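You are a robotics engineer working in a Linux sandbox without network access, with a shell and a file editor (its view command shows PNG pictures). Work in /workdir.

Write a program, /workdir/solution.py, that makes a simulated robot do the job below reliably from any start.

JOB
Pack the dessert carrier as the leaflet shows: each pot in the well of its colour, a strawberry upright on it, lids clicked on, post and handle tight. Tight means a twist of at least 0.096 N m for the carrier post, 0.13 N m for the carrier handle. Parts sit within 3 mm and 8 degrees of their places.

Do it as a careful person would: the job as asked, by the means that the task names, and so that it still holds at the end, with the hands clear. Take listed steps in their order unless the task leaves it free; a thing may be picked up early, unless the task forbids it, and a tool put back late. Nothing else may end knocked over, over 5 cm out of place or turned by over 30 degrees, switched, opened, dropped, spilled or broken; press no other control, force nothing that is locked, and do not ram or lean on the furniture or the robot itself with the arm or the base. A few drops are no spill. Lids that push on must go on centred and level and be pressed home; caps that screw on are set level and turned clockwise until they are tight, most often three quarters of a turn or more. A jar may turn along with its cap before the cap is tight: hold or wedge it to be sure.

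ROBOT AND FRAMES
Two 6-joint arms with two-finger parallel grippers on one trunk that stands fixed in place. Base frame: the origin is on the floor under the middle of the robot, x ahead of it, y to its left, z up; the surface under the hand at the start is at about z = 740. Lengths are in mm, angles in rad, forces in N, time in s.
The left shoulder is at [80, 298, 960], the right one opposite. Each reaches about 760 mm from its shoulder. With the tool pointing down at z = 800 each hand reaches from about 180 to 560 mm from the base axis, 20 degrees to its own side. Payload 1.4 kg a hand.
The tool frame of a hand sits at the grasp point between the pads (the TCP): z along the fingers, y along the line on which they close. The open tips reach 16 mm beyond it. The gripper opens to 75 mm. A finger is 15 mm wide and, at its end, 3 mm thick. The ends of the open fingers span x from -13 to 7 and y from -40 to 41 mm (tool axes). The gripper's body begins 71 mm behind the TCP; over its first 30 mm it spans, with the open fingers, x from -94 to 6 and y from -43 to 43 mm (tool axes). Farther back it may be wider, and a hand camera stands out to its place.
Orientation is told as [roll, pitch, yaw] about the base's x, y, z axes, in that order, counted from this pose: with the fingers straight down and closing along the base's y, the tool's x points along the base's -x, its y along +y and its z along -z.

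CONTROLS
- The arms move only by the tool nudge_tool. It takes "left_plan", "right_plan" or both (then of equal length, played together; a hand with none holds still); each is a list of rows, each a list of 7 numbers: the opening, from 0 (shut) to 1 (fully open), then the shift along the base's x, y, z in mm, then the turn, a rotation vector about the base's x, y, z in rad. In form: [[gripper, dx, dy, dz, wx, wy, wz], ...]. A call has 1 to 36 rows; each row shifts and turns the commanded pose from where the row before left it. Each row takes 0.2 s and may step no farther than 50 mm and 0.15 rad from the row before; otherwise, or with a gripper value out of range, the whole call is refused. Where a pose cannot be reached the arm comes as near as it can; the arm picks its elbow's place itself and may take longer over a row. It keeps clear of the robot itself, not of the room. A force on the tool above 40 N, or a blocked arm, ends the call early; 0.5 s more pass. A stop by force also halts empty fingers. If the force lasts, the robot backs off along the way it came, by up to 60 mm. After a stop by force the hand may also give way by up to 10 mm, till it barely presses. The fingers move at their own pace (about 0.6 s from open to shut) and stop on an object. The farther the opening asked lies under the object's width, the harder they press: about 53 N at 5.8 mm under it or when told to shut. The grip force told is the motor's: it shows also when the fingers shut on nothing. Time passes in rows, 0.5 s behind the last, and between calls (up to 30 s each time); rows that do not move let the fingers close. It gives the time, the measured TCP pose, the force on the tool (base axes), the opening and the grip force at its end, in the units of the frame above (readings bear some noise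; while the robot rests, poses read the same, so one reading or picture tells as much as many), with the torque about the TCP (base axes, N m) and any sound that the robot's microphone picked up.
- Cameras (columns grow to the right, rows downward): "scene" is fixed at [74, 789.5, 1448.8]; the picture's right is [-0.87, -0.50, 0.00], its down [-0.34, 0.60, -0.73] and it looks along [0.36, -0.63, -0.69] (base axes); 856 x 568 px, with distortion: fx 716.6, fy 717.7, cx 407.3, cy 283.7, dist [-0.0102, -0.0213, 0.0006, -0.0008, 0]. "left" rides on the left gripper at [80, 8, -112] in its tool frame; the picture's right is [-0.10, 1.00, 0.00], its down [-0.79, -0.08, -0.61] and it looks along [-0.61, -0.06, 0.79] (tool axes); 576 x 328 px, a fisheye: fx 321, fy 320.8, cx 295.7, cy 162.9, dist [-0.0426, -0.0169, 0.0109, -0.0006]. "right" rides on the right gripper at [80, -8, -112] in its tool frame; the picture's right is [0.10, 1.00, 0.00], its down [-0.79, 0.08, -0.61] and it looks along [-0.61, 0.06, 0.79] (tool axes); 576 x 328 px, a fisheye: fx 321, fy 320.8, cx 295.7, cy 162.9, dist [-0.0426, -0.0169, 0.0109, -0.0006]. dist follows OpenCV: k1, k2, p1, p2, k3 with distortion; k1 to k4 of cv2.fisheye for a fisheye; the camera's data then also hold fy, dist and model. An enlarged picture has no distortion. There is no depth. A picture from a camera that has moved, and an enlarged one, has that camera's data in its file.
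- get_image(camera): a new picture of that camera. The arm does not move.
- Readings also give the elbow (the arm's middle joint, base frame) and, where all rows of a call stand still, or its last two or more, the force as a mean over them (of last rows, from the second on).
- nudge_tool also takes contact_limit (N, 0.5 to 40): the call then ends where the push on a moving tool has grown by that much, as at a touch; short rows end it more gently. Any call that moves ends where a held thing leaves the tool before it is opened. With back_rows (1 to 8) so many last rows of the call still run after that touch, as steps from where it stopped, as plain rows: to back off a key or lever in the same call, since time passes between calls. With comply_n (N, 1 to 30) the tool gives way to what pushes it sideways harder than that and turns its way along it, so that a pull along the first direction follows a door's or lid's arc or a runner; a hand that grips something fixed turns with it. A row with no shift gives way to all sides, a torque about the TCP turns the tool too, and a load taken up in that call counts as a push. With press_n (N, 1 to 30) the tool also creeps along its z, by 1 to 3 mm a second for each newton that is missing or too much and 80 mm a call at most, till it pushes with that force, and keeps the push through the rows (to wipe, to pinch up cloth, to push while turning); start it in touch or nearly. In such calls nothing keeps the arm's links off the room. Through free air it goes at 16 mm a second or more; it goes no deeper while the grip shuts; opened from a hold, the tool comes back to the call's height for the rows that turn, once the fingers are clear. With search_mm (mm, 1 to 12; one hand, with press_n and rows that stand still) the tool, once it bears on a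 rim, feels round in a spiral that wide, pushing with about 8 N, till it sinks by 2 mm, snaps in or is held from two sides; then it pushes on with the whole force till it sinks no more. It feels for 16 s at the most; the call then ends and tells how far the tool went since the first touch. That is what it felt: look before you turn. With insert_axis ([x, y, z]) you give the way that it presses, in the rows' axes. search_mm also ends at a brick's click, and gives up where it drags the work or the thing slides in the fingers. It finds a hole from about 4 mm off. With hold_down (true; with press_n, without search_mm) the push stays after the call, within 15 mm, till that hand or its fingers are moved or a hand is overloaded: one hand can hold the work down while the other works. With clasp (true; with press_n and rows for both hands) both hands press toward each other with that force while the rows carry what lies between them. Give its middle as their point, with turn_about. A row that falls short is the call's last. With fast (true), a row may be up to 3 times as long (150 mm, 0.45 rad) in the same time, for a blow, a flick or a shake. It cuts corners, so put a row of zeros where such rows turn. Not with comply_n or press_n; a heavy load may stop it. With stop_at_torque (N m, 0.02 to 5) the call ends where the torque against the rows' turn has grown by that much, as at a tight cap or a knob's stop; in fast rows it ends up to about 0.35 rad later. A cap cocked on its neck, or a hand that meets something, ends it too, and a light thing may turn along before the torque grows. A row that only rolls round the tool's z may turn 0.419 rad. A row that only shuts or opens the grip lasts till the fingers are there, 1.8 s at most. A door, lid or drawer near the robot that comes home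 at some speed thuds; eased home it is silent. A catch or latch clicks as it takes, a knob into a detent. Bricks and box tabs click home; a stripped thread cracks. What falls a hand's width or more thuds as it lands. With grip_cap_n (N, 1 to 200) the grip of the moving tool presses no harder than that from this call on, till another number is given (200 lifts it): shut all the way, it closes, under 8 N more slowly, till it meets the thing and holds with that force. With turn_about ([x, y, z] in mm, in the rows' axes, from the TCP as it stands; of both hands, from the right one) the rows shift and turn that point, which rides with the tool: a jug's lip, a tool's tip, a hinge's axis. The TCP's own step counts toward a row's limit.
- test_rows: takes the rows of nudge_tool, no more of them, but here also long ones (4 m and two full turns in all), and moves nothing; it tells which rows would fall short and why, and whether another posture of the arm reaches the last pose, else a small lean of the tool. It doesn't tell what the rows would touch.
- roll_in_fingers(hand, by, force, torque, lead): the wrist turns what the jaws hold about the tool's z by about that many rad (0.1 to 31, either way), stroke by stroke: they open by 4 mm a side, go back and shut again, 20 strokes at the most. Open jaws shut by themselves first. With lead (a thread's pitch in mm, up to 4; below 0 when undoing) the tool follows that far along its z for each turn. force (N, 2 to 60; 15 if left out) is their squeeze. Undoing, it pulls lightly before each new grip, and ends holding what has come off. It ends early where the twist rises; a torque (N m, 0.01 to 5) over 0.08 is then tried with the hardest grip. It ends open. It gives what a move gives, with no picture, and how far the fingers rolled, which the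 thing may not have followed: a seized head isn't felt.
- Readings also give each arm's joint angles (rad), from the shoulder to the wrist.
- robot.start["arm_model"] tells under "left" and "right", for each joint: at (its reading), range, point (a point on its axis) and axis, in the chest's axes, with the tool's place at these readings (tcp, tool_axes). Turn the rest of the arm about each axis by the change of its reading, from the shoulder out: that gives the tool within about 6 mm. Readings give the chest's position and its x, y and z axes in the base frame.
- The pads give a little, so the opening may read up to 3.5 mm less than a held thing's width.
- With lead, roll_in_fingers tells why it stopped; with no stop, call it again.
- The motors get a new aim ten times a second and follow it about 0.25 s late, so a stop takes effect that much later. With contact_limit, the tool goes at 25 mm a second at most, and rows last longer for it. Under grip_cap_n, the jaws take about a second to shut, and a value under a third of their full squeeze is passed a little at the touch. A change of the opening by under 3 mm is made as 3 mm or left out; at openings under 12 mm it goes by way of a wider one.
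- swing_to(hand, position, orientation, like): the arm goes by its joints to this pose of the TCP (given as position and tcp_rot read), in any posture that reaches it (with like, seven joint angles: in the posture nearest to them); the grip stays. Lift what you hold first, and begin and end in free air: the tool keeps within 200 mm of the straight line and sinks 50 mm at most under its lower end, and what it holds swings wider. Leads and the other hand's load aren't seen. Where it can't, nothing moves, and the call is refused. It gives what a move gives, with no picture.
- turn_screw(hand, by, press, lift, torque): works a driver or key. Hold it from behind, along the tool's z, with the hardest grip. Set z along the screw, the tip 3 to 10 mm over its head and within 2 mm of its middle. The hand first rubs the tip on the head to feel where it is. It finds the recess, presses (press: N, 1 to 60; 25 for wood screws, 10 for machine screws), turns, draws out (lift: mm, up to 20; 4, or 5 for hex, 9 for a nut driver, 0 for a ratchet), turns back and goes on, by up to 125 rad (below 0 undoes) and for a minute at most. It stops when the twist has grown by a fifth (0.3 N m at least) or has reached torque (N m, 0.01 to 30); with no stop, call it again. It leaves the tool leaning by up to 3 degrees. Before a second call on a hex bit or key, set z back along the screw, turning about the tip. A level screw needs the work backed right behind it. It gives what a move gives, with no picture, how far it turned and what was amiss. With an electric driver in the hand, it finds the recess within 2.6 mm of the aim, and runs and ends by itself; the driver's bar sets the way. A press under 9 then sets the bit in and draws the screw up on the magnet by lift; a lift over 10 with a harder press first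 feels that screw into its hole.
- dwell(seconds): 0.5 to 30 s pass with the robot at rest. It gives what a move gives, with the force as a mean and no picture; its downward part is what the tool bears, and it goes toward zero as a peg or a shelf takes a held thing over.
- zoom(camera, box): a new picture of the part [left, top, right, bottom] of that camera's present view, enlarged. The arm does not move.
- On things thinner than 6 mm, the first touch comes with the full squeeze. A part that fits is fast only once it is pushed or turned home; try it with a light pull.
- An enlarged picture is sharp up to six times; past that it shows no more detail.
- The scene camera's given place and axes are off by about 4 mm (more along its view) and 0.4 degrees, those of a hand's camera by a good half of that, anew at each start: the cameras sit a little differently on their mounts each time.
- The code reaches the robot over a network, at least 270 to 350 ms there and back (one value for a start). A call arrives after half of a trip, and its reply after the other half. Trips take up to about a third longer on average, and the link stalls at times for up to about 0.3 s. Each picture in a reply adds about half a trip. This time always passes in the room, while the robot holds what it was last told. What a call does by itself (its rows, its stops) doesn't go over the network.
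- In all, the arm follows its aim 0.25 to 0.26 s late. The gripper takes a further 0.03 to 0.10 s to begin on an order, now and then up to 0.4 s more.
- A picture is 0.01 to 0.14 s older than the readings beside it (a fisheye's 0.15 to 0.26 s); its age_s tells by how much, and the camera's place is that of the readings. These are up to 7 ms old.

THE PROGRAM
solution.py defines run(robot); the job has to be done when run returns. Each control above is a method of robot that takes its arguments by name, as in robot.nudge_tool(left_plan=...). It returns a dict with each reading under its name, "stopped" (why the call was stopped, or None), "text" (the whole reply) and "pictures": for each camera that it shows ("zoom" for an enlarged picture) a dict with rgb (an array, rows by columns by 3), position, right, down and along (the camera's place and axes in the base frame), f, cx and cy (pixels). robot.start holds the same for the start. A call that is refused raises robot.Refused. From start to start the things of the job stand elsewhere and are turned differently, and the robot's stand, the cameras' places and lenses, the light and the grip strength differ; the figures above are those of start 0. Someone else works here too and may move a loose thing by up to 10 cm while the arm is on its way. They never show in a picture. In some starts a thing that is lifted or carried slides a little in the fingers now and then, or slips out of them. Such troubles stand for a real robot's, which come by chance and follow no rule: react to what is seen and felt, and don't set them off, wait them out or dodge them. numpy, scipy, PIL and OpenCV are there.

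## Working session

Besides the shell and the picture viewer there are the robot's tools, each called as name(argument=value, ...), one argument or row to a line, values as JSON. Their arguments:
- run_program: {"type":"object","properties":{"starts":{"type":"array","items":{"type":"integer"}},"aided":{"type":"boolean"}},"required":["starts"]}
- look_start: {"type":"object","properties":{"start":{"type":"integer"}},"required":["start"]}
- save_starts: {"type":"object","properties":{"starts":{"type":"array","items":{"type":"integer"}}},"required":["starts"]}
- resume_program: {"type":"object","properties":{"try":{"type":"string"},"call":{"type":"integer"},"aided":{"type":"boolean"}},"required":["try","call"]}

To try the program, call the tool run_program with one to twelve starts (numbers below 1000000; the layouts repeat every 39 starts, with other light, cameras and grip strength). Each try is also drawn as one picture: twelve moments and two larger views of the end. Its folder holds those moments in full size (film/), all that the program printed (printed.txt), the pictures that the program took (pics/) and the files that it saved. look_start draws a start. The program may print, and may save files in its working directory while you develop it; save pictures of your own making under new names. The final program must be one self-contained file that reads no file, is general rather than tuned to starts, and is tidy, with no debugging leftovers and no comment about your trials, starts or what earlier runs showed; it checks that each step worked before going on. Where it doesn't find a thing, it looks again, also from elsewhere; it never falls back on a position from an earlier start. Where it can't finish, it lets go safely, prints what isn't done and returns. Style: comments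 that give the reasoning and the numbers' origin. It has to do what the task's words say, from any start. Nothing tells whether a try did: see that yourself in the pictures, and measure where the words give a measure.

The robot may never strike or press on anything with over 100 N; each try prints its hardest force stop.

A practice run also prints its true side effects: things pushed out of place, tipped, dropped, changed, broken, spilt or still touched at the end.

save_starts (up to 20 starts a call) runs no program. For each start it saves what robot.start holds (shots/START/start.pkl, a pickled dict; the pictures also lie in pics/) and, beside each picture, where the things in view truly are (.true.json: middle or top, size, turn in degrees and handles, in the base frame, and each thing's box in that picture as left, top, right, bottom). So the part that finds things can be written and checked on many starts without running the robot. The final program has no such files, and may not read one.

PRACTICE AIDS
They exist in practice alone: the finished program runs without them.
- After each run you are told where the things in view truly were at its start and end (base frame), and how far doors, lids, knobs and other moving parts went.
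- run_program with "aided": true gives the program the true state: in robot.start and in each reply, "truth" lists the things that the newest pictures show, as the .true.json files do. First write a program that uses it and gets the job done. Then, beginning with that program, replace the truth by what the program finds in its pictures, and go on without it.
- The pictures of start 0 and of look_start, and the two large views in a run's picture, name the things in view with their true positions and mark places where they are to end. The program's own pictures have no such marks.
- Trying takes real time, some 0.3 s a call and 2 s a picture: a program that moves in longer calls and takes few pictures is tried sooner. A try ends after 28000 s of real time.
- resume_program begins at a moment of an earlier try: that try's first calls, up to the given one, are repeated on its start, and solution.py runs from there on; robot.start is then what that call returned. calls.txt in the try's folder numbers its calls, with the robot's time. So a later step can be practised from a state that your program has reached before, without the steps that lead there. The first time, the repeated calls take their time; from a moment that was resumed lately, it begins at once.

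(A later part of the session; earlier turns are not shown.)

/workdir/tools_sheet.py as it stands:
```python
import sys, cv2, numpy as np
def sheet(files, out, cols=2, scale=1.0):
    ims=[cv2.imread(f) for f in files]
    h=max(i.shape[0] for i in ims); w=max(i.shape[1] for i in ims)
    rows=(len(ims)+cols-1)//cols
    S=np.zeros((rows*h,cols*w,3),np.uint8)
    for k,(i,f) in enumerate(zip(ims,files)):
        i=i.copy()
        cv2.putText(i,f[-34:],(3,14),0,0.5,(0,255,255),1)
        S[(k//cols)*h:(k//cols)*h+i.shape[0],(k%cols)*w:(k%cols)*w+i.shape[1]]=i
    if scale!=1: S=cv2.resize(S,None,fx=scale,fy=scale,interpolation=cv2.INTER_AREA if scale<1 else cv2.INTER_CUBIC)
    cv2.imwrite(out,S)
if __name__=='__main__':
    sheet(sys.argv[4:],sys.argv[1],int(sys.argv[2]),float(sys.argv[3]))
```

View /workdir/v/s1.png

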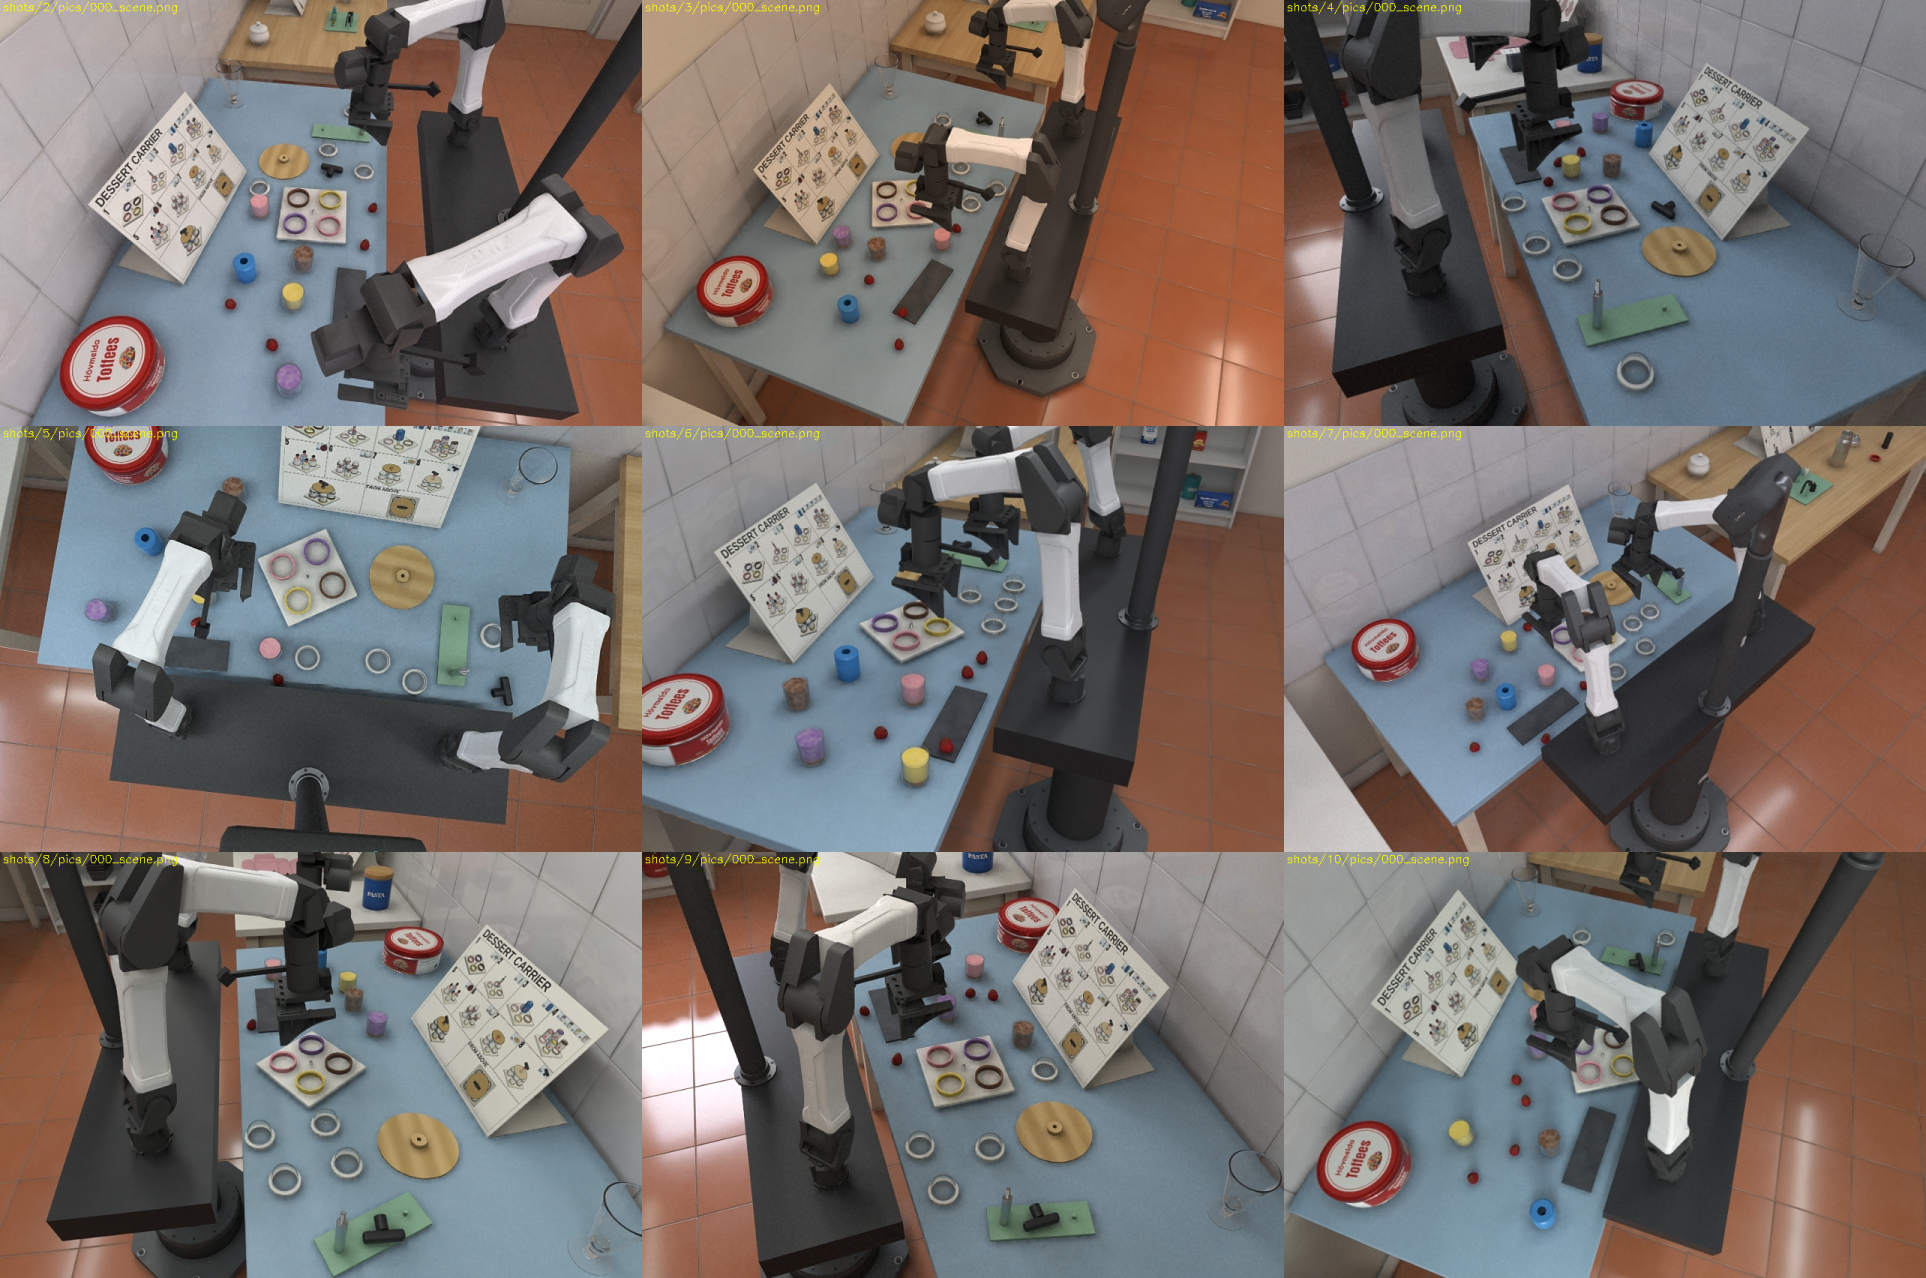

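```bash
cd /workdir; cat > layouts.py <<'E'
import json,pickle,numpy as np
for s in range(39):
    T={}
    for c in ('scene','left','right'):
        for t in json.load(open(f'shots/{s}/pics/000_{c}.true.json'))['things']:
            T[(t['name'],tuple(t['centre']))]=t
    d=pickle.load(open(f'shots/{s}/start.pkl','rb'))
    sc=d['pictures']['scene']
    print(s,'cam',sc['position'],round(sc['f']),sc['rgb'].shape, 'hand',d['pictures']['left']['rgb'].shape,d['pictures']['left']['f'],d['pictures']['left']['model'],'L',d['left_position'],'R',d['right_position'])
    for k,t in sorted(T.items()):
        if s<3 or t['name'] in('carrier base','carrier handle','carrier post','keeper disc'): print('    ',t['name'],t['centre'],t['size'],t['yaw'],t['tilt'],t['foot_top_z'],{a:b for a,b in t.items() if a not in('name','centre','size','yaw','tilt','foot_top_z','box')})
E
python3 layouts.py | cut -c1-200 | head -150
cat > solution.py <<'E'
def run(robot):
    for box in ([60,0,360,290],[60,40,210,190],[150,0,300,110],[110,120,260,270],[200,60,350,210],[320,190,500,310],[500,70,640,240]):
        robot.zoom(camera="scene", box=box)
E
```

```text
0 cam [  74.   789.5 1448.8] 717 (568, 856, 3) hand (328, 576, 3) 321.0 fisheye L [338.9, 276.9, 957.9] R [295.8, -406.6, 953.8]
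     blueberry fluff pot [357.0, 500.0, 770.0] [54.0, 54.0, 60.0] -40.0 0 [740.0, 800.0] {}
     carrier base [488.0, 64.0, 754.0] [190.0, 190.0, 28.0] -92.0 0 [740.0, 768.0] {}
     carrier post [338.0, -329.0, 808.0] [18.0, 18.0, 121.0] -96.0 0 [748.0, 869.0] {}
     chocolate fluff pot [645.0, 6.0, 770.0] [54.0, 54.0, 60.0] 83.0 0 [740.0, 800.0] {}
     cool pack [485.0, 478.0, 774.0] [54.0, 54.0, 68.0] 92.0 0 [740.0, 808.0] {}
     dome lid [324.0, -103.0, 759.0] [61.0, 61.0, 38.0] -53.0 0 [740.0, 778.0] {}
     dome lid [329.0, -231.0, 759.0] [61.0, 61.0, 38.0] -142.0 0 [740.0, 778.0] {}
     dome lid [437.0, -160.0, 759.0] [61.0, 61.0, 38.0] 138.0 0 [740.0, 778.0] {}
     dome lid [561.0, -159.0, 759.0] [61.0, 61.0, 38.0] -169.0 0 [740.0, 778.0] {}
     keeper disc [699.0, -265.0, 749.0] [164.0, 164.0, 18.0] -178.0 0 [740.0, 758.0] {}
     lemon fluff pot [571.0, 352.0, 770.0] [54.0, 54.0, 60.0] -135.0 0 [740.0, 800.0] {}
     small strawberry [318.0, 46.0, 755.0] [27.0, 28.0, 30.0] -50.0 0 [740.0, 770.0] {}
     small strawberry [432.0, 215.0, 755.0] [27.0, 28.0, 30.0] -5.0 0 [740.0, 770.0] {}
     small strawberry [439.0, 270.0, 755.0] [27.0, 28.0, 30.0] -127.0 0 [740.0, 770.0] {}
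     small strawberry [565.0, 448.0, 755.0] [27.0, 28.0, 30.0] -69.0 0 [740.0, 770.0] {}
     strawberry fluff pot [663.0, 312.0, 770.0] [54.0, 54.0, 60.0] -180.0 0 [740.0, 800.0] {}
1 cam [-345.9 1471.8 1807.3] 783 (568, 856, 3) hand (328, 576, 3) 321.0 fisheye L [302.1, 256.9, 958.5] R [263.4, -66.5, 1010.7]
     blueberry fluff pot [529.0, 105.0, 770.0] [54.0, 54.0, 60.0] 41.0 0 [740.0, 800.0] {}
     carrier base [363.0, 88.0, 754.0] [190.0, 190.0, 28.0] -88.0 0 [740.0, 768.0] {}
     carrier post [244.0, -271.0, 808.0] [18.0, 18.0, 121.0] -89.0 0 [748.0, 869.0] {}
     chocolate fluff pot [410.0, 253.0, 770.0] [54.0, 54.0, 60.0] -18.0 0 [740.0, 800.0] {}
     cool pack [462.0, 442.0, 774.0] [54.0, 54.0, 68.0] 11.0 0 [740.0, 808.0] {}
     dome lid [200.0, 89.0, 759.0] [61.0, 61.0, 38.0] -36.0 0 [740.0, 778.0] {}
     dome lid [240.0, -378.0, 759.0] [61.0, 61.0, 38.0] 10.0 0 [740.0, 778.0] {}
     dome lid [241.0, -150.0, 759.0] [61.0, 61.0, 38.0] -69.0 0 [740.0, 778.0] {}
     dome lid [356.0, -84.0, 759.0] [61.0, 61.0, 38.0] -95.0 0 [740.0, 778.0] {}
     keeper disc [497.0, -133.0, 749.0] [164.0, 164.0, 18.0] -91.0 0 [740.0, 758.0] {}
     lemon fluff pot [524.0, 298.0, 770.0] [54.0, 54.0, 60.0] 71.0 0 [740.0, 800.0] {}
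     small strawberry [210.0, 177.0, 755.0] [27.0, 28.0, 30.0] 49.0 0 [740.0, 770.0] {}
     small strawberry [347.0, 458.0, 755.0] [27.0, 28.0, 30.0] 175.0 0 [740.0, 770.0] {}
     small strawberry [350.0, 345.0, 755.0] [27.0, 28.0, 30.0] 62.0 0 [740.0, 770.0] {}
     small strawberry [389.0, 510.0, 755.0] [27.0, 28.0, 30.0] -51.0 0 [740.0, 770.0] {}
     strawberry fluff pot [248.0, 574.0, 770.0] [54.0, 54.0, 60.0] -8.0 0 [740.0, 800.0] {}
2 cam [ 395.7  644.9 1614.9] 512 (568, 856, 3) hand (328, 576, 3) 321.0 fisheye L [274.6, 441.9, 956.2] R [303.8, -134.0, 1001.0]
     blueberry fluff pot [460.0, 420.0, 770.0] [54.0, 54.0, 60.0] -91.0 0 [740.0, 800.0] {}
     carrier base [466.0, -43.0, 754.0] [190.0, 190.0, 28.0] -87.0 0 [740.0, 768.0] {}
     carrier post [344.0, -420.0, 808.0] [18.0, 18.0, 121.0] -90.0 0 [748.0, 869.0] {}
     chocolate fluff pot [471.0, 122.0, 770.0] [54.0, 54.0, 60.0] 20.0 0 [740.0, 800.0] {}
     cool pack [611.0, 172.0, 774.0] [54.0, 54.0, 68.0] -132.0 0 [740.0, 808.0] {}
     dome lid [328.0, -236.0, 759.0] [61.0, 61.0, 38.0] 174.0 0 [740.0, 778.0] {}
     dome lid [382.0, -541.0, 759.0] [61.0, 61.0, 38.0] -159.0 0 [740.0, 778.0] {}
     dome lid [450.0, -322.0, 759.0] [61.0, 61.0, 38.0] -73.0 0 [740.0, 778.0] {}
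     dome lid [639.0, -119.0, 759.0] [61.0, 61.0, 38.0] 0.0 0 [740.0, 778.0] {}
     keeper disc [588.0, -255.0, 749.0] [164.0, 164.0, 18.0] -91.0 0 [740.0, 758.0] {}
     lemon fluff pot [481.0, 231.0, 770.0] [54.0, 54.0, 60.0] -100.0 0 [740.0, 800.0] {}
     small strawberry [297.0, -89.0, 755.0] [27.0, 28.0, 30.0] -156.0 0 [740.0, 770.0] {}
     small strawberry [315.0, 45.0, 755.0] [27.0, 28.0, 30.0] -132.0 0 [740.0, 770.0] {}
     small strawberry [511.0, 346.0, 755.0] [27.0, 28.0, 30.0] -56.0 0 [740.0, 770.0] {}
     small strawberry [630.0, 261.0, 755.0] [27.0, 28.0, 30.0] 112.0 0 [740.0, 770.0] {}
     strawberry fluff pot [619.0, -35.0, 770.0] [54.0, 54.0, 60.0] 166.0 0 [740.0, 800.0] {}
3 cam [ -98.1 1208.2 2156.5] 783 (568, 856, 3) hand (328, 576, 3) 321.0 fisheye L [241.7, 314.2, 1023.0] R [312.3, -360.6, 956.4]
     carrier base [500.0, 105.0, 754.0] [190.0, 190.0, 28.0] -64.0 0 [740.0, 768.0] {}
     carrier post [294.0, -270.0, 808.0] [18.0, 18.0, 121.0] -90.0 0 [748.0, 869.0] {}
     keeper disc [566.0, -146.0, 749.0] [164.0, 164.0, 18.0] -91.0 0 [740.0, 758.0] {}
4 cam [ 129.3 -892.2 1401.7] 590 (568, 856, 3) hand (328, 576, 3) 321.0 fisheye L [282.2, 430.6, 986.9] R [279.3, -181.5, 999.9]
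     carrier base [444.0, -79.0, 754.0] [190.0, 190.0, 28.0] -90.0 0 [740.0, 768.0] {}
     carrier post [332.0, -409.0, 808.0] [18.0, 18.0, 121.0] -94.0 0 [748.0, 869.0] {}
     keeper disc [584.0, -275.0, 749.0] [164.0, 164.0, 18.0] -90.0 0 [740.0, 758.0] {}
5 cam [ 149.7   33.8 1935.6] 649 (568, 856, 3) hand (328, 576, 3) 321.0 fisheye L [329.4, 215.5, 981.2] R [295.7, -402.3, 951.3]
     carrier base [443.0, 56.0, 754.0] [190.0, 190.0, 28.0] -149.0 0 [740.0, 768.0] {}
     carrier post [244.0, -324.0, 808.0] [18.0, 18.0, 121.0] -90.0 0 [748.0, 869.0] {}
     keeper disc [471.0, -181.0, 749.0] [164.0, 164.0, 18.0] -96.0 0 [740.0, 758.0] {}
6 cam [  -8.  1164.5 1593. ] 783 (568, 856, 3) hand (328, 576, 3) 321.0 fisheye L [326.1, 223.2, 959.1] R [266.9, -44.2, 960.3]
     carrier base [477.0, 65.0, 754.0] [190.0, 190.0, 28.0] -123.0 0 [740.0, 768.0] {}
     carrier post [372.0, -330.0, 808.0] [18.0, 18.0, 121.0] -91.0 0 [748.0, 869.0] {}
     keeper disc [543.0, -188.0, 749.0] [164.0, 164.0, 18.0] -89.0 0 [740.0, 758.0] {}
7 cam [-463.7  842.6 2187.3] 783 (568, 856, 3) hand (328, 576, 3) 321.0 fisheye L [339.1, 200.5, 958.9] R [313.5, -106.1, 958.4]
     carrier base [424.0, 50.0, 754.0] [190.0, 190.0, 28.0] -90.0 0 [740.0, 768.0] {}
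     carrier post [355.0, -320.0, 808.0] [18.0, 18.0, 121.0] -97.0 0 [748.0, 869.0] {}
     keeper disc [534.0, -175.0, 749.0] [164.0, 164.0, 18.0] -90.0 0 [740.0, 758.0] {}
8 cam [ 254.2 -798.6 1466.4] 575 (568, 856, 3) hand (328, 576, 3) 321.0 fisheye L [351.5, 181.5, 960.7] R [301.5, -141.7, 959.0]
     carrier base [375.0, -35.0, 754.0] [190.0, 190.0, 28.0] -55.0 0 [740.0, 768.0] {}
     carrier post [358.0, -481.0, 808.0] [18.0, 18.0, 121.0] -71.0 0 [748.0, 869.0] {}
     keeper disc [560.0, -286.0, 749.0] [164.0, 164.0, 18.0] -91.0 0 [740.0, 758.0] {}
9 cam [  88.6 -933.9 1762.6] 783 (568, 856, 3) hand (328, 576, 3) 321.0 fisheye L [309.9, 119.0, 959.2] R [252.6, -97.5, 1002.4]
     carrier base [410.0, -34.0, 754.0] [190.0, 190.0, 28.0] -93.0 0 [740.0, 768.0] {}
     carrier post [356.0, -434.0, 808.0] [18.0, 18.0, 121.0] -104.0 0 [748.0, 869.0] {}
     keeper disc [541.0, -260.0, 749.0] [164.0, 164.0, 18.0] -89.0 0 [740.0, 758.0] {}
10 cam [ 134.1  595.2 1729.1] 543 (568, 856, 3) hand (328, 576, 3) 321.0 fisheye L [295.0, 159.4, 991.8] R [286.1, -423.6, 957.7]
     carrier base [294.0, 18.0, 754.0] [190.0, 190.0, 28.0] -149.0 0 [740.0, 768.0] {}
     carrier post [244.0, -370.0, 808.0] [18.0, 18.0, 121.0] -90.0 0 [748.0, 869.0] {}
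     keeper disc [540.0, -196.0, 749.0] [164.0, 164.0, 18.0] -90.0 0 [740.0, 758.0] {}
11 cam [-103.7 1154.5 1626.4] 783 (568, 856, 3) hand (328, 576, 3) 321.0 fisheye L [295.5, 264.1, 958.9] R [268.2, -34.5, 996.2]
     carrier base [432.0, 110.0, 754.0] [190.0, 190.0, 28.0] 88.0 0 [740.0, 768.0] {}
     carrier post [277.0, -265.0, 808.0] [18.0, 18.0, 121.0] -91.0 0 [748.0, 869.0] {}
     keeper disc [529.0, -114.0, 749.0] [164.0, 164.0, 18.0] -86.0 0 [740.0, 758.0] {}
12 cam [-122.5 1139.3 2147.2] 783 (568, 856, 3) hand (328, 576, 3) 321.0 fisheye L [286.4, 274.0, 958.0] R [294.7, -404.7, 977.4]
     carrier base [524.0, 50.0, 754.0] [190.0, 190.0, 28.0] -90.0 0 [740.0, 768.0] {}
     carrier post [394.0, -320.0, 808.0] [18.0, 18.0, 121.0] -90.0 0 [748.0, 869.0] {}
     keeper disc [592.0, -167.0, 749.0] [164.0, 164.0, 18.0] 107.0 0 [740.0, 758.0] {}
13 cam [ -22.6 1277.3 2102.4] 783 (568, 856, 3) hand (328, 576, 3) 321.0 fisheye L [308.3, 248.5, 958.3] R [267.8, -51.9, 959.6]
     carrier base [493.0, 71.0, 754.0] [190.0, 190.0, 28.0] -86.0 0 [740.0, 768.0] {}
     carrier post [365.0, -373.0, 808.0] [18.0, 18.0, 121.0] -79.0 0 [748.0, 869.0] {}
     keeper disc [550.0, -178.0, 749.0] [164.0, 164.0, 18.0] -98.0 0 [740.0, 758.0] {}
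14 cam [-531.6  836.4 1613.9] 783 (568, 856, 3) hand (328, 576, 3) 321.0 fisheye L [281.1, 176.7, 1023.5] R [268.4, -30.9, 959.3]
     carrier base [445.0, 58.0, 754.0] [190.0, 190.0, 28.0] -92.0 0 [740.0, 768.0] {}
     carrier post [294.0, -320.0, 808.0] [18.0, 18.0, 121.0] -90.0 0 [748.0, 869.0] {}
     keeper disc [504.0, -178.0, 749.0] [164.0, 164.0, 18.0] -90.0 0 [740.0, 758.0] {}
15 cam [ 353.9  302.7 1858.3] 508 (568, 856, 3) hand (328, 576, 3) 321.0 fisheye L [301.7, 137.8, 1011.1] R [268.7, -456.2, 980.6]
     carrier base [423.0, -72.0, 754.0] [190.0, 190.0, 28.0] 82.0 0 [740.0, 768.0] {}
     carrier post [365.0, -361.0, 808.0] [18.0, 18.0, 121.0] -90.0 0 [748.0, 869.0] {}
     keeper disc [655.0, -263.0, 749.0] [164.0, 164.0, 18.0] -100.0 0 [740.0, 758.0] {}
16 cam [  181.8 -1001.8  1677.9] 756 (568, 856, 3) hand (328, 576, 3) 321.0 fisheye L [264.8, 581.7, 960.0] R [269.8, -41.2, 983.8]
     carrier base [483.0, 80.0, 754.0] [190.0, 190.0, 28.0] -87.0 0 [740.0, 768.0] {}
     carrier post [344.0, -270.0, 808.0] [18.0, 18.0, 121.0] -90.0 0 [748.0, 869.0] {}
     keeper disc [578.0, -122.0, 749.0] [164.0, 164.0, 18.0] -87.0 0 [740.0, 758.0] {}
17 cam [ 338.  -607.9 1719.8] 543 (568, 856, 3) hand (328, 576, 3) 321.0 fisheye L [267.3, 454.3, 957.4] R [306.8, -130.9, 1000.2]
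     carrier base [513.0, -55.0, 754.0] [190.0, 190.0, 28.0] -102.0 0 [740.0, 768.0] {}
     carrier post [386.0, -444.0, 808.0] [18.0, 18.0, 121.0] -108.0 0 [748.0, 869.0] {}
     keeper disc [669.0, -293.0, 749.0] [164.0, 164.0, 18.0] -86.0 0 [740.0, 758.0] {}
18 cam [ 203.9 -651.  1556.4] 548 (568, 856, 3) hand (328, 576, 3) 321.0 fisheye L [272.2, 576.6, 957.8] R [260.4, -75.2, 999.7]
     carrier base [453.0, 93.0, 754.0] [190.0, 190.0, 28.0] -91.0 0 [740.0, 768.0] {}
     carrier post [344.0, -270.0, 808.0] [18.0, 18.0, 121.0] -90.0 0 [748.0, 869.0] {}
     keeper disc [602.0, -120.0, 749.0] [164.0, 164.0, 18.0] 1.0 0 [740.0, 758.0] {}
19 cam [ 223.2 -902.9 1198.5] 669 (568, 856, 3) hand (328, 576, 3) 321.0 fisheye L [342.5, 199.7, 959.7] R [320.6, -83.1, 960.2]
     carrier base [399.0, 39.0, 754.0] [190.0, 190.0, 28.0] -7.0 0 [740.0, 768.0] {}
     carrier post [255.0, -309.0, 808.0] [18.0, 18.0, 121.0] -90.0 0 [748.0, 869.0] {}
     keeper disc [495.0, -170.0, 749.0] [164.0, 164.0, 18.0] -90.0 0 [740.0, 758.0] {}
20 cam [  -3.  1107.2 1652.8] 783 (568, 856, 3) hand (328, 576, 3) 321.0 fisheye L [307.1, 247.6, 1022.8] R [264.8, -54.3, 960.0]
     carrier base [513.0, 102.0, 754.0] [190.0, 190.0, 28.0] 170.0 0 [740.0, 768.0] {}
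     carrier post [314.0, -368.0, 808.0] [18.0, 18.0, 121.0] -80.0 0 [748.0, 869.0] {}
     keeper disc [634.0, -256.0, 749.0] [164.0, 164.0, 18.0] -3.0 0 [740.0, 758.0] {}
21 cam [ -27.5  509.2 2153.8] 739 (568, 856, 3) hand (328, 576, 3) 321.0 fisheye L [238.7, 597.8, 960.9] R [270.6, -1.5, 960.2]
     carrier base [466.0, 91.0, 754.0] [190.0, 190.0, 28.0] 3.0 0 [740.0, 768.0] {}
     carrier post [246.0, -297.0, 808.0] [18.0, 18.0, 121.0] -88.0 0 [748.0, 869.0] {}
     keeper disc [505.0, -154.0, 749.0] [164.0, 164.0, 18.0] -92.0 0 [740.0, 758.0] {}
22 cam [  89.7  718.7 1984. ] 783 (568, 856, 3) hand (328, 576, 3) 321.0 fisheye L [271.2, 448.5, 993.9] R [303.1, -136.0, 959.5]
     carrier base [443.0, -50.0, 754.0] [190.0, 190.0, 28.0] -118.0 0 [740.0, 768.0] {}
     carrier post [363.0, -461.0, 808.0] [18.0, 18.0, 121.0] -71.0 0 [748.0, 869.0] {}
     keeper disc [584.0, -275.0, 749.0] [164.0, 164.0, 18.0] -90.0 0 [740.0, 758.0] {}
23 cam [  32.3  806.  1476.2] 662 (568, 856, 3) hand (328, 576, 3) 321.0 fisheye L [280.9, 179.9, 1005.6] R [310.4, -116.8, 988.3]
     carrier base [326.0, 66.0, 754.0] [190.0, 190.0, 28.0] 109.0 0 [740.0, 768.0] {}
     carrier post [331.0, -317.0, 808.0] [18.0, 18.0, 121.0] -88.0 0 [748.0, 869.0] {}
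     keeper disc [510.0, -179.0, 749.0] [164.0, 164.0, 18.0] -90.0 0 [740.0, 758.0] {}
24 cam [ 194.7 -942.1 1535.2] 783 (568, 856, 3) hand (328, 576, 3) 321.0 fisheye L [284.1, 273.0, 1012.9] R [270.0, 9.5, 959.5]
     carrier base [415.0, 141.0, 754.0] [190.0, 190.0, 28.0] -89.0 0 [740.0, 768.0] {}
     carrier post [287.0, -252.0, 808.0] [18.0, 18.0, 121.0] -96.0 0 [748.0, 869.0] {}
     keeper disc [539.0, -76.0, 749.0] [164.0, 164.0, 18.0] -76.0 0 [740.0, 758.0] {}
25 cam [ 134.6  448.8 1778.6] 657 (568, 856, 3) hand (328, 576, 3) 321.0 fisheye L [287.6, 169.9, 985.6] R [280.3, -442.1, 957.4]
     carrier base [513.0, -26.0, 754.0] [190.0, 190.0, 28.0] -98.0 0 [740.0, 768.0] {}
     carrier post [394.0, -420.0, 808.0] [18.0, 18.0, 121.0] -90.0 0 [748.0, 869.0] {}
     keeper disc [634.0, -275.0, 749.0] [164.0, 164.0, 18.0] -90.0 0 [740.0, 758.0] {}
26 cam [ 254.  -758.6 1438.6] 584 (568, 856, 3) hand (328, 576, 3) 321.0 fisheye L [305.7, 251.8, 958.0] R [258.8, -77.8, 1014.2]
     carrier base [469.0, 92.0, 754.0] [190.0, 190.0, 28.0] -90.0 0 [740.0, 768.0] {}
     carrier post [318.0, -260.0, 808.0] [18.0, 18.0, 121.0] -90.0 0 [748.0, 869.0] {}
     keeper disc [567.0, -106.0, 749.0] [164.0, 164.0, 18.0] 88.0 0 [740.0, 758.0] {}
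27 cam [  16.1 -577.5 2004. ] 727 (568, 856, 3) hand (328, 576, 3) 321.0 fisheye L [293.1, 557.7, 961.6] R [316.7, -97.9, 960.0]
     carrier base [517.0, 19.0, 754.0] [190.0, 190.0, 28.0] 179.0 0 [740.0, 768.0] {}
     carrier post [417.0, -343.0, 808.0] [18.0, 18.0, 121.0] -105.0 0 [748.0, 869.0] {}
```

run_program(
  starts=[0],
)

```text
start 0: the program ran to its end; ended at 4 s after 7 calls; force stops 0; side effects: none; picture: runs/004_start0/film.png
truly, at the start (base frame, mm): carrier base middle [488.0, 64.0, 754.0], turned -92.0 degrees; strawberry fluff pot middle [663.0, 312.0, 770.0], turned -180.0 degrees; small strawberry middle [439.0, 270.0, 755.0], turned -127.0 degrees; lemon fluff pot middle [571.0, 352.0, 770.0], turned -135.0 degrees; small strawberry middle [432.0, 215.0, 755.0], turned -5.0 degrees; chocolate fluff pot middle [645.0, 6.0, 770.0], turned 83.0 degrees; small strawberry middle [565.0, 448.0, 755.0], turned -69.0 degrees; blueberry fluff pot middle [357.0, 500.0, 770.0], turned -40.0 degrees; small strawberry middle [318.0, 46.0, 755.0], turned -50.0 degrees; cool pack middle [485.0, 478.0, 774.0], turned 92.0 degrees; keeper disc middle [699.0, -265.0, 749.0], turned -178.0 degrees; dome lid middle [324.0, -103.0, 759.0], turned -53.0 degrees; dome lid middle [561.0, -159.0, 759.0], turned -169.0 degrees; dome lid middle [437.0, -160.0, 759.0], turned 138.0 degrees; dome lid middle [329.0, -231.0, 759.0], turned -142.0 degrees; carrier post middle [338.0, -329.0, 808.0], turned -96.0 degrees
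truly, at the end (base frame, mm): carrier base middle [488.0, 64.0, 754.0], turned -92.0 degrees; strawberry fluff pot middle [663.0, 312.0, 770.0], turned -180.0 degrees; small strawberry middle [439.0, 270.0, 755.0], turned -127.0 degrees; lemon fluff pot middle [571.0, 352.0, 770.0], turned -135.0 degrees; small strawberry middle [432.0, 215.0, 755.0], turned -5.0 degrees; chocolate fluff pot middle [645.0, 6.0, 770.0], turned 83.0 degrees; small strawberry middle [565.0, 448.0, 755.0], turned -69.0 degrees; blueberry fluff pot middle [357.0, 500.0, 770.0], turned -40.0 degrees; small strawberry middle [318.0, 46.0, 755.0], turned -50.0 degrees; cool pack middle [485.0, 478.0, 774.0], turned 92.0 degrees; keeper disc middle [699.0, -265.0, 749.0], turned -178.0 degrees; dome lid middle [324.0, -103.0, 759.0], turned -53.0 degrees; dome lid middle [561.0, -159.0, 759.0], turned -169.0 degrees; dome lid middle [437.0, -160.0, 759.0], turned 138.0 degrees; dome lid middle [329.0, -231.0, 759.0], turned -142.0 degrees; carrier post middle [338.0, -329.0, 808.0], turned -96.0 degrees
```

```bash
cd /workdir; ls -R runs/004_start0 | head -50; cat runs/004_start0/calls.txt; python3 -c "
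import cv2,glob
for f in sorted(glob.glob('runs/004_start0/pics/*.png')): print(f,cv2.imread(f).shape)"; cat runs/004_start0/pics/001*.json
```

```text
runs/004_start0:
calls.txt
film
film.png
pics
printed.txt
solution.py

runs/004_start0/film:
00_0s.png
01_0s.png
02_0s.png
03_0s.png
04_0s.png
05_0s.png
06_4s.png
07_4s.png
08_4s.png
09_4s.png
10_4s.png
11_4s.png

runs/004_start0/pics:
000_left.json
000_left.png
000_right.json
000_right.png
000_scene.json
000_scene.png
001_zoom.json
001_zoom.png
002_zoom.json
002_zoom.png
003_zoom.json
003_zoom.png
004_zoom.json
004_zoom.png
005_zoom.json
005_zoom.png
006_zoom.json
006_zoom.png
007_zoom.json
007_zoom.png
1 0.2 s zoom
2 0.8 s zoom
3 1.3 s zoom
4 1.8 s zoom
5 2.4 s zoom
6 2.9 s zoom
7 3.5 s zoom
runs/004_start0/pics/000_left.png (328, 576, 3)
runs/004_start0/pics/000_right.png (328, 576, 3)
runs/004_start0/pics/000_scene.png (568, 856, 3)
runs/004_start0/pics/001_zoom.png (569, 856, 3)
runs/004_start0/pics/002_zoom.png (569, 856, 3)
runs/004_start0/pics/003_zoom.png (569, 856, 3)
runs/004_start0/pics/004_zoom.png (569, 856, 3)
runs/004_start0/pics/005_zoom.png (569, 856, 3)
runs/004_start0/pics/006_zoom.png (569, 856, 3)
runs/004_start0/pics/007_zoom.png (569, 856, 3)
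{"position": [74.0, 789.5, 1448.8], "right": [-0.8667, -0.4989, 0.0], "down": [-0.343, 0.5958, -0.7262], "along": [0.3623, -0.6294, -0.6875], "f": 1396.8, "cx": 814.7, "cy": 556.2, "age_s": 0.044}
```

View /workdir/runs/004_start0/film.png

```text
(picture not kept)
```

```bash
cd /workdir; python3 tools_sheet.py v/a.png 2 1 runs/004_start0/pics/00{2,3,4,5}_zoom.png;  python3 tools_sheet.py v/b.png 2 1 runs/004_start0/pics/00{6,7}_zoom.png
```

```text
(no output)
```

View /workdir/v/a.png

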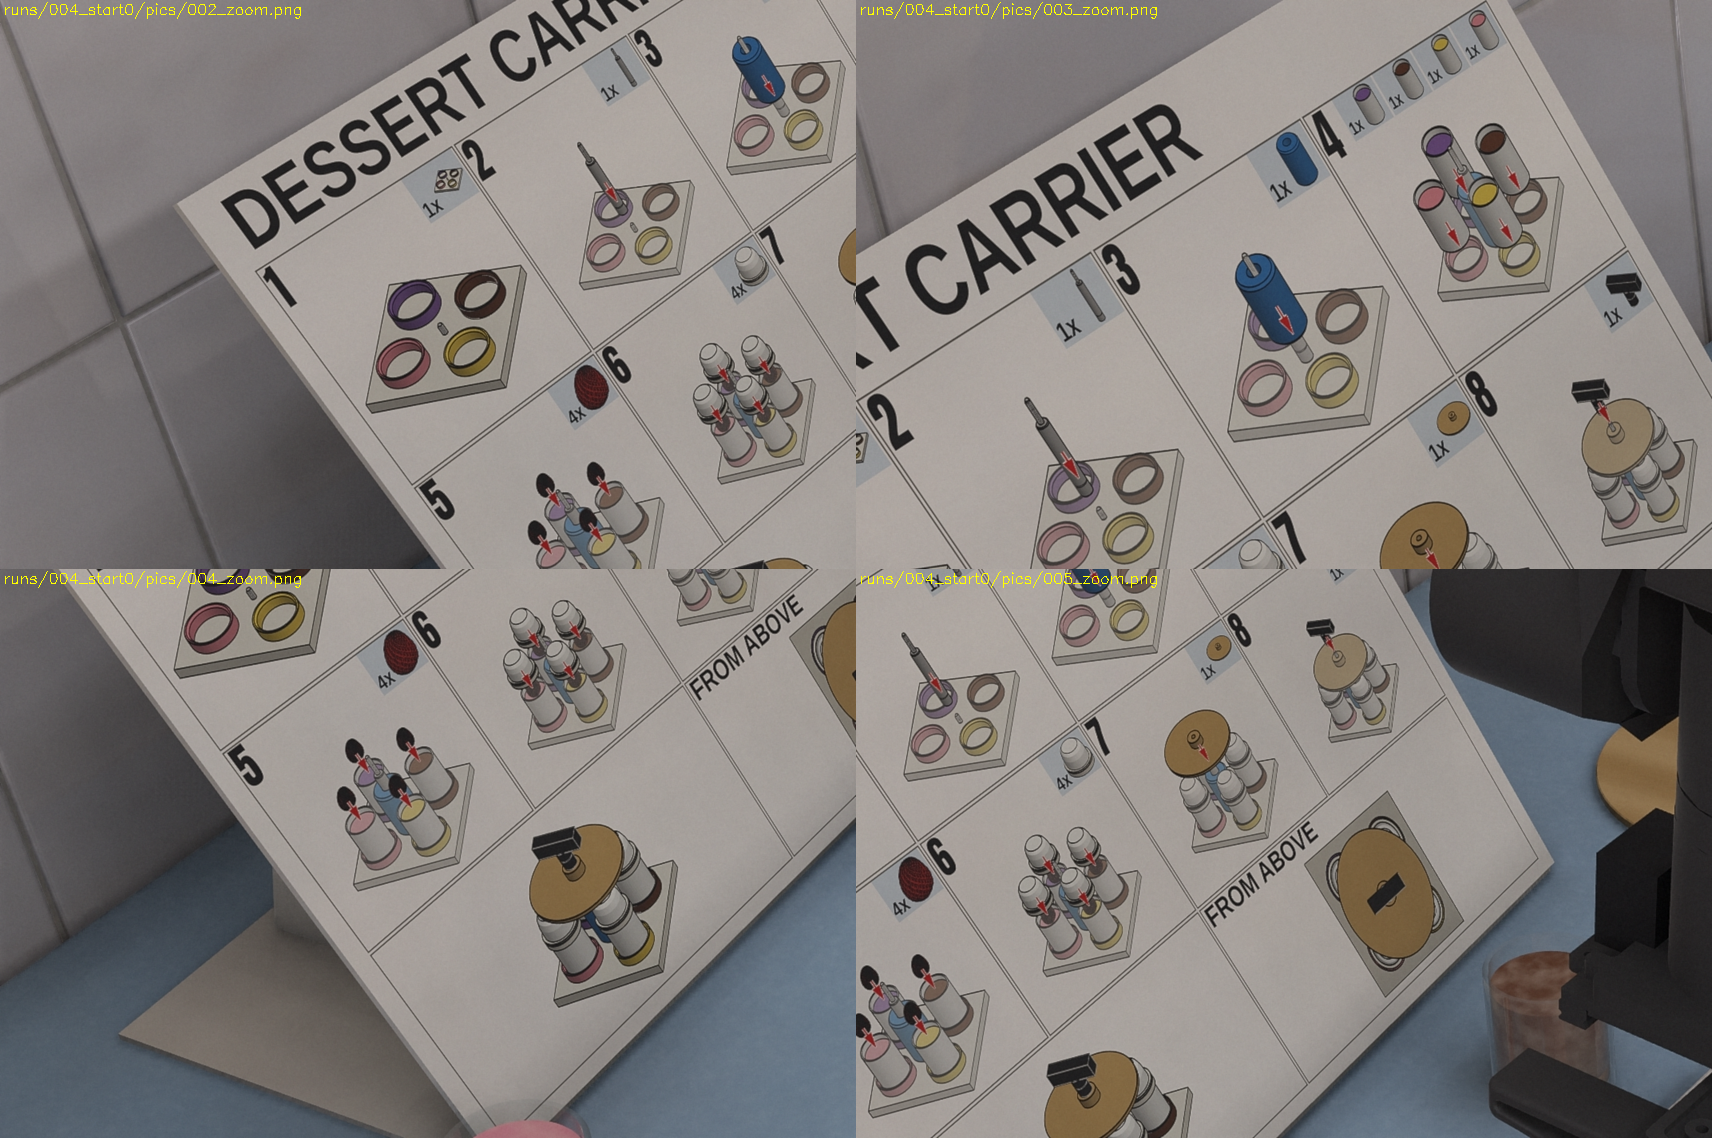

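View /workdir/v/b.png

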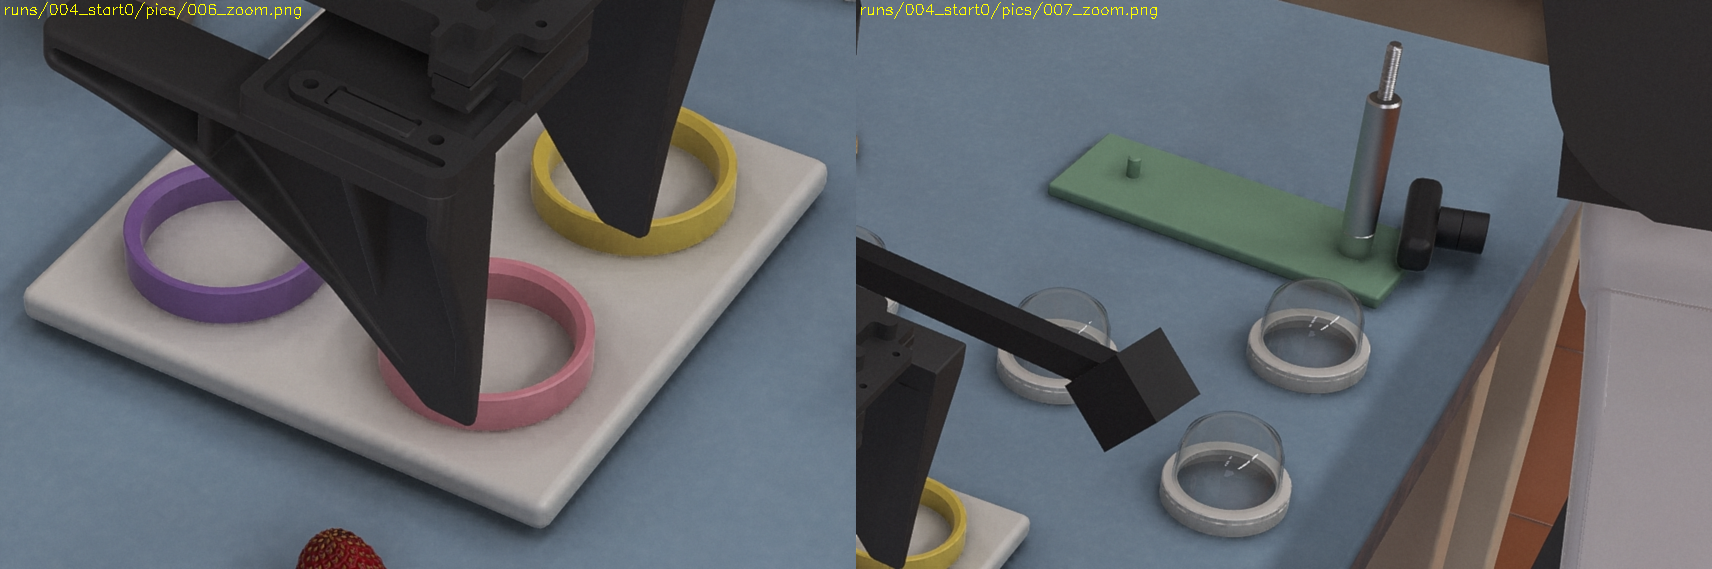

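```bash
cd /workdir; cat > dv.py <<'E'
import json,pickle,numpy as np,cv2
def truth(s):
    T={}
    for c in ('scene','left','right'):
        for t in json.load(open(f'shots/{s}/pics/000_{c}.true.json'))['things']:
            T[(t['name'],tuple(t['centre']))]=t
    return list(T.values())
def start(s): return pickle.load(open(f'shots/{s}/start.pkl','rb'))
def proj(p,X):
    X=np.asarray(X,float)-np.array(p['position'])
    x,y,z=X@np.array(p['right']),X@np.array(p['down']),X@np.array(p['along'])
    m=p.get('model'); d=p.get('dist')
    if m=='fisheye':
        r=np.hypot(x,y); th=np.arctan2(r,z); t2=th*th
        k=th*(1+t2*(d[0]+t2*(d[1]+t2*(d[2]+t2*d[3]))))/np.maximum(r,1e-9); u,v=x*k,y*k
    else:
        u,v=x/z,y/z
        if m:
            r2=u*u+v*v; k=1+r2*(d[0]+r2*(d[1]+r2*d[4]))
            u,v=u*k+2*d[2]*u*v+d[3]*(r2+2*u*u),v*k+d[2]*(r2+2*v*v)+2*d[3]*u*v
    return np.stack([p['cx']+p['f']*u,p['cy']+p.get('fy',p['f'])*v],-1)
def top(p,z=740,x0=100,x1=950,y0=-800,y1=800,res=2.5):
    xs=np.arange(x1,x0,-res); ys=np.arange(y1,y0,-res)
    G=np.stack(list(np.meshgrid(xs,ys,indexing='ij'))+[np.full((len(xs),len(ys)),z)],-1)
    uv=proj(p,G).astype(np.float32)
    return cv2.remap(p['rgb'][...,::-1].copy(),uv[...,0],uv[...,1],cv2.INTER_LINEAR)
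E
python3 - <<'E'
from dv import *
names=set()
ims=[]
for s in range(39):
    d=start(s); T=truth(s); im=top(d['pictures']['scene'],res=3.3)
    px=lambda x,y:(int((800-y)/3.3),int((950-x)/3.3))
    for t in T:
        names.add((t['name'],tuple(t['size']),t['tilt'],tuple(t['foot_top_z'])))
        cv2.circle(im,px(*t['centre'][:2]),int(t['size'][0]/2/3.3),(0,255,0),1)
    for sy in(300,-300): cv2.circle(im,px(60,sy),int(485/3.3),(0,255,255),1)
    cv2.putText(im,str(s),(3,20),0,0.7,(0,255,255),2)
    ims.append(im)
ims.append(ims[0]*0)
for k in range(2):
    cv2.imwrite(f'v/top{k}.png',np.vstack([np.hstack(ims[k*20+r*4:k*20+r*4+4]) for r in range(5)]))
for n in sorted(names): print(n)
import collections
D=collections.defaultdict(list)
for s in range(39):
    for t in truth(s):
        c=t['centre']; D[t['name'].split()[-1]].append((round(min(np.hypot(c[0]-60,c[1]-300),np.hypot(c[0]-60,c[1]+300))),c[0],c[1]))
for k,v in D.items():
    v=np.array(v); print(k,len(v),'dist pct',np.percentile(v[:,0],[0,10,50,75,90,97,100]).round(),'x',v[:,1].min(),v[:,1].max(),'y',v[:,2].min(),v[:,2].max())
E
```

```text
('blueberry fluff pot', (54.0, 54.0, 60.0), 0, (740.0, 800.0))
('carrier base', (190.0, 190.0, 28.0), 0, (740.0, 768.0))
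('carrier post', (18.0, 18.0, 121.0), 0, (748.0, 869.0))
('chocolate fluff pot', (54.0, 54.0, 60.0), 0, (740.0, 800.0))
('cool pack', (54.0, 54.0, 68.0), 0, (740.0, 808.0))
('dome lid', (61.0, 61.0, 38.0), 0, (740.0, 778.0))
('keeper disc', (164.0, 164.0, 18.0), 0, (740.0, 758.0))
('lemon fluff pot', (54.0, 54.0, 60.0), 0, (740.0, 800.0))
('small strawberry', (27.0, 28.0, 30.0), 0, (740.0, 770.0))
('small strawberry', (27.0, 28.0, 30.0), 0, (746.0, 776.0))
('small strawberry', (27.0, 28.0, 30.0), 121, (727.0, 774.0))
('strawberry fluff pot', (54.0, 54.0, 60.0), 0, (740.0, 800.0))
base 39 dist pct [354. 407. 459. 490. 527. 535. 617.] x 294.0 626.0 y -100.0 141.0
pot 156 dist pct [211. 322. 482. 561. 614. 655. 690.] x 222.0 709.0 y -46.0 574.0
strawberry 156 dist pct [153. 260. 374. 454. 538. 599. 690.] x 182.0 728.0 y -109.0 607.0
pack 39 dist pct [277. 335. 449. 542. 603. 631. 682.] x 257.0 735.0 y 172.0 584.0
disc 39 dist pct [428. 468. 525. 568. 595. 608. 640.] x 471.0 699.0 y -344.0 -76.0
lid 156 dist pct [167. 252. 346. 406. 506. 577. 643.] x 200.0 685.0 y -542.0 126.0
post 39 dist pct [186. 197. 287. 331. 355. 375. 382.] x 244.0 417.0 y -492.0 -252.0
```

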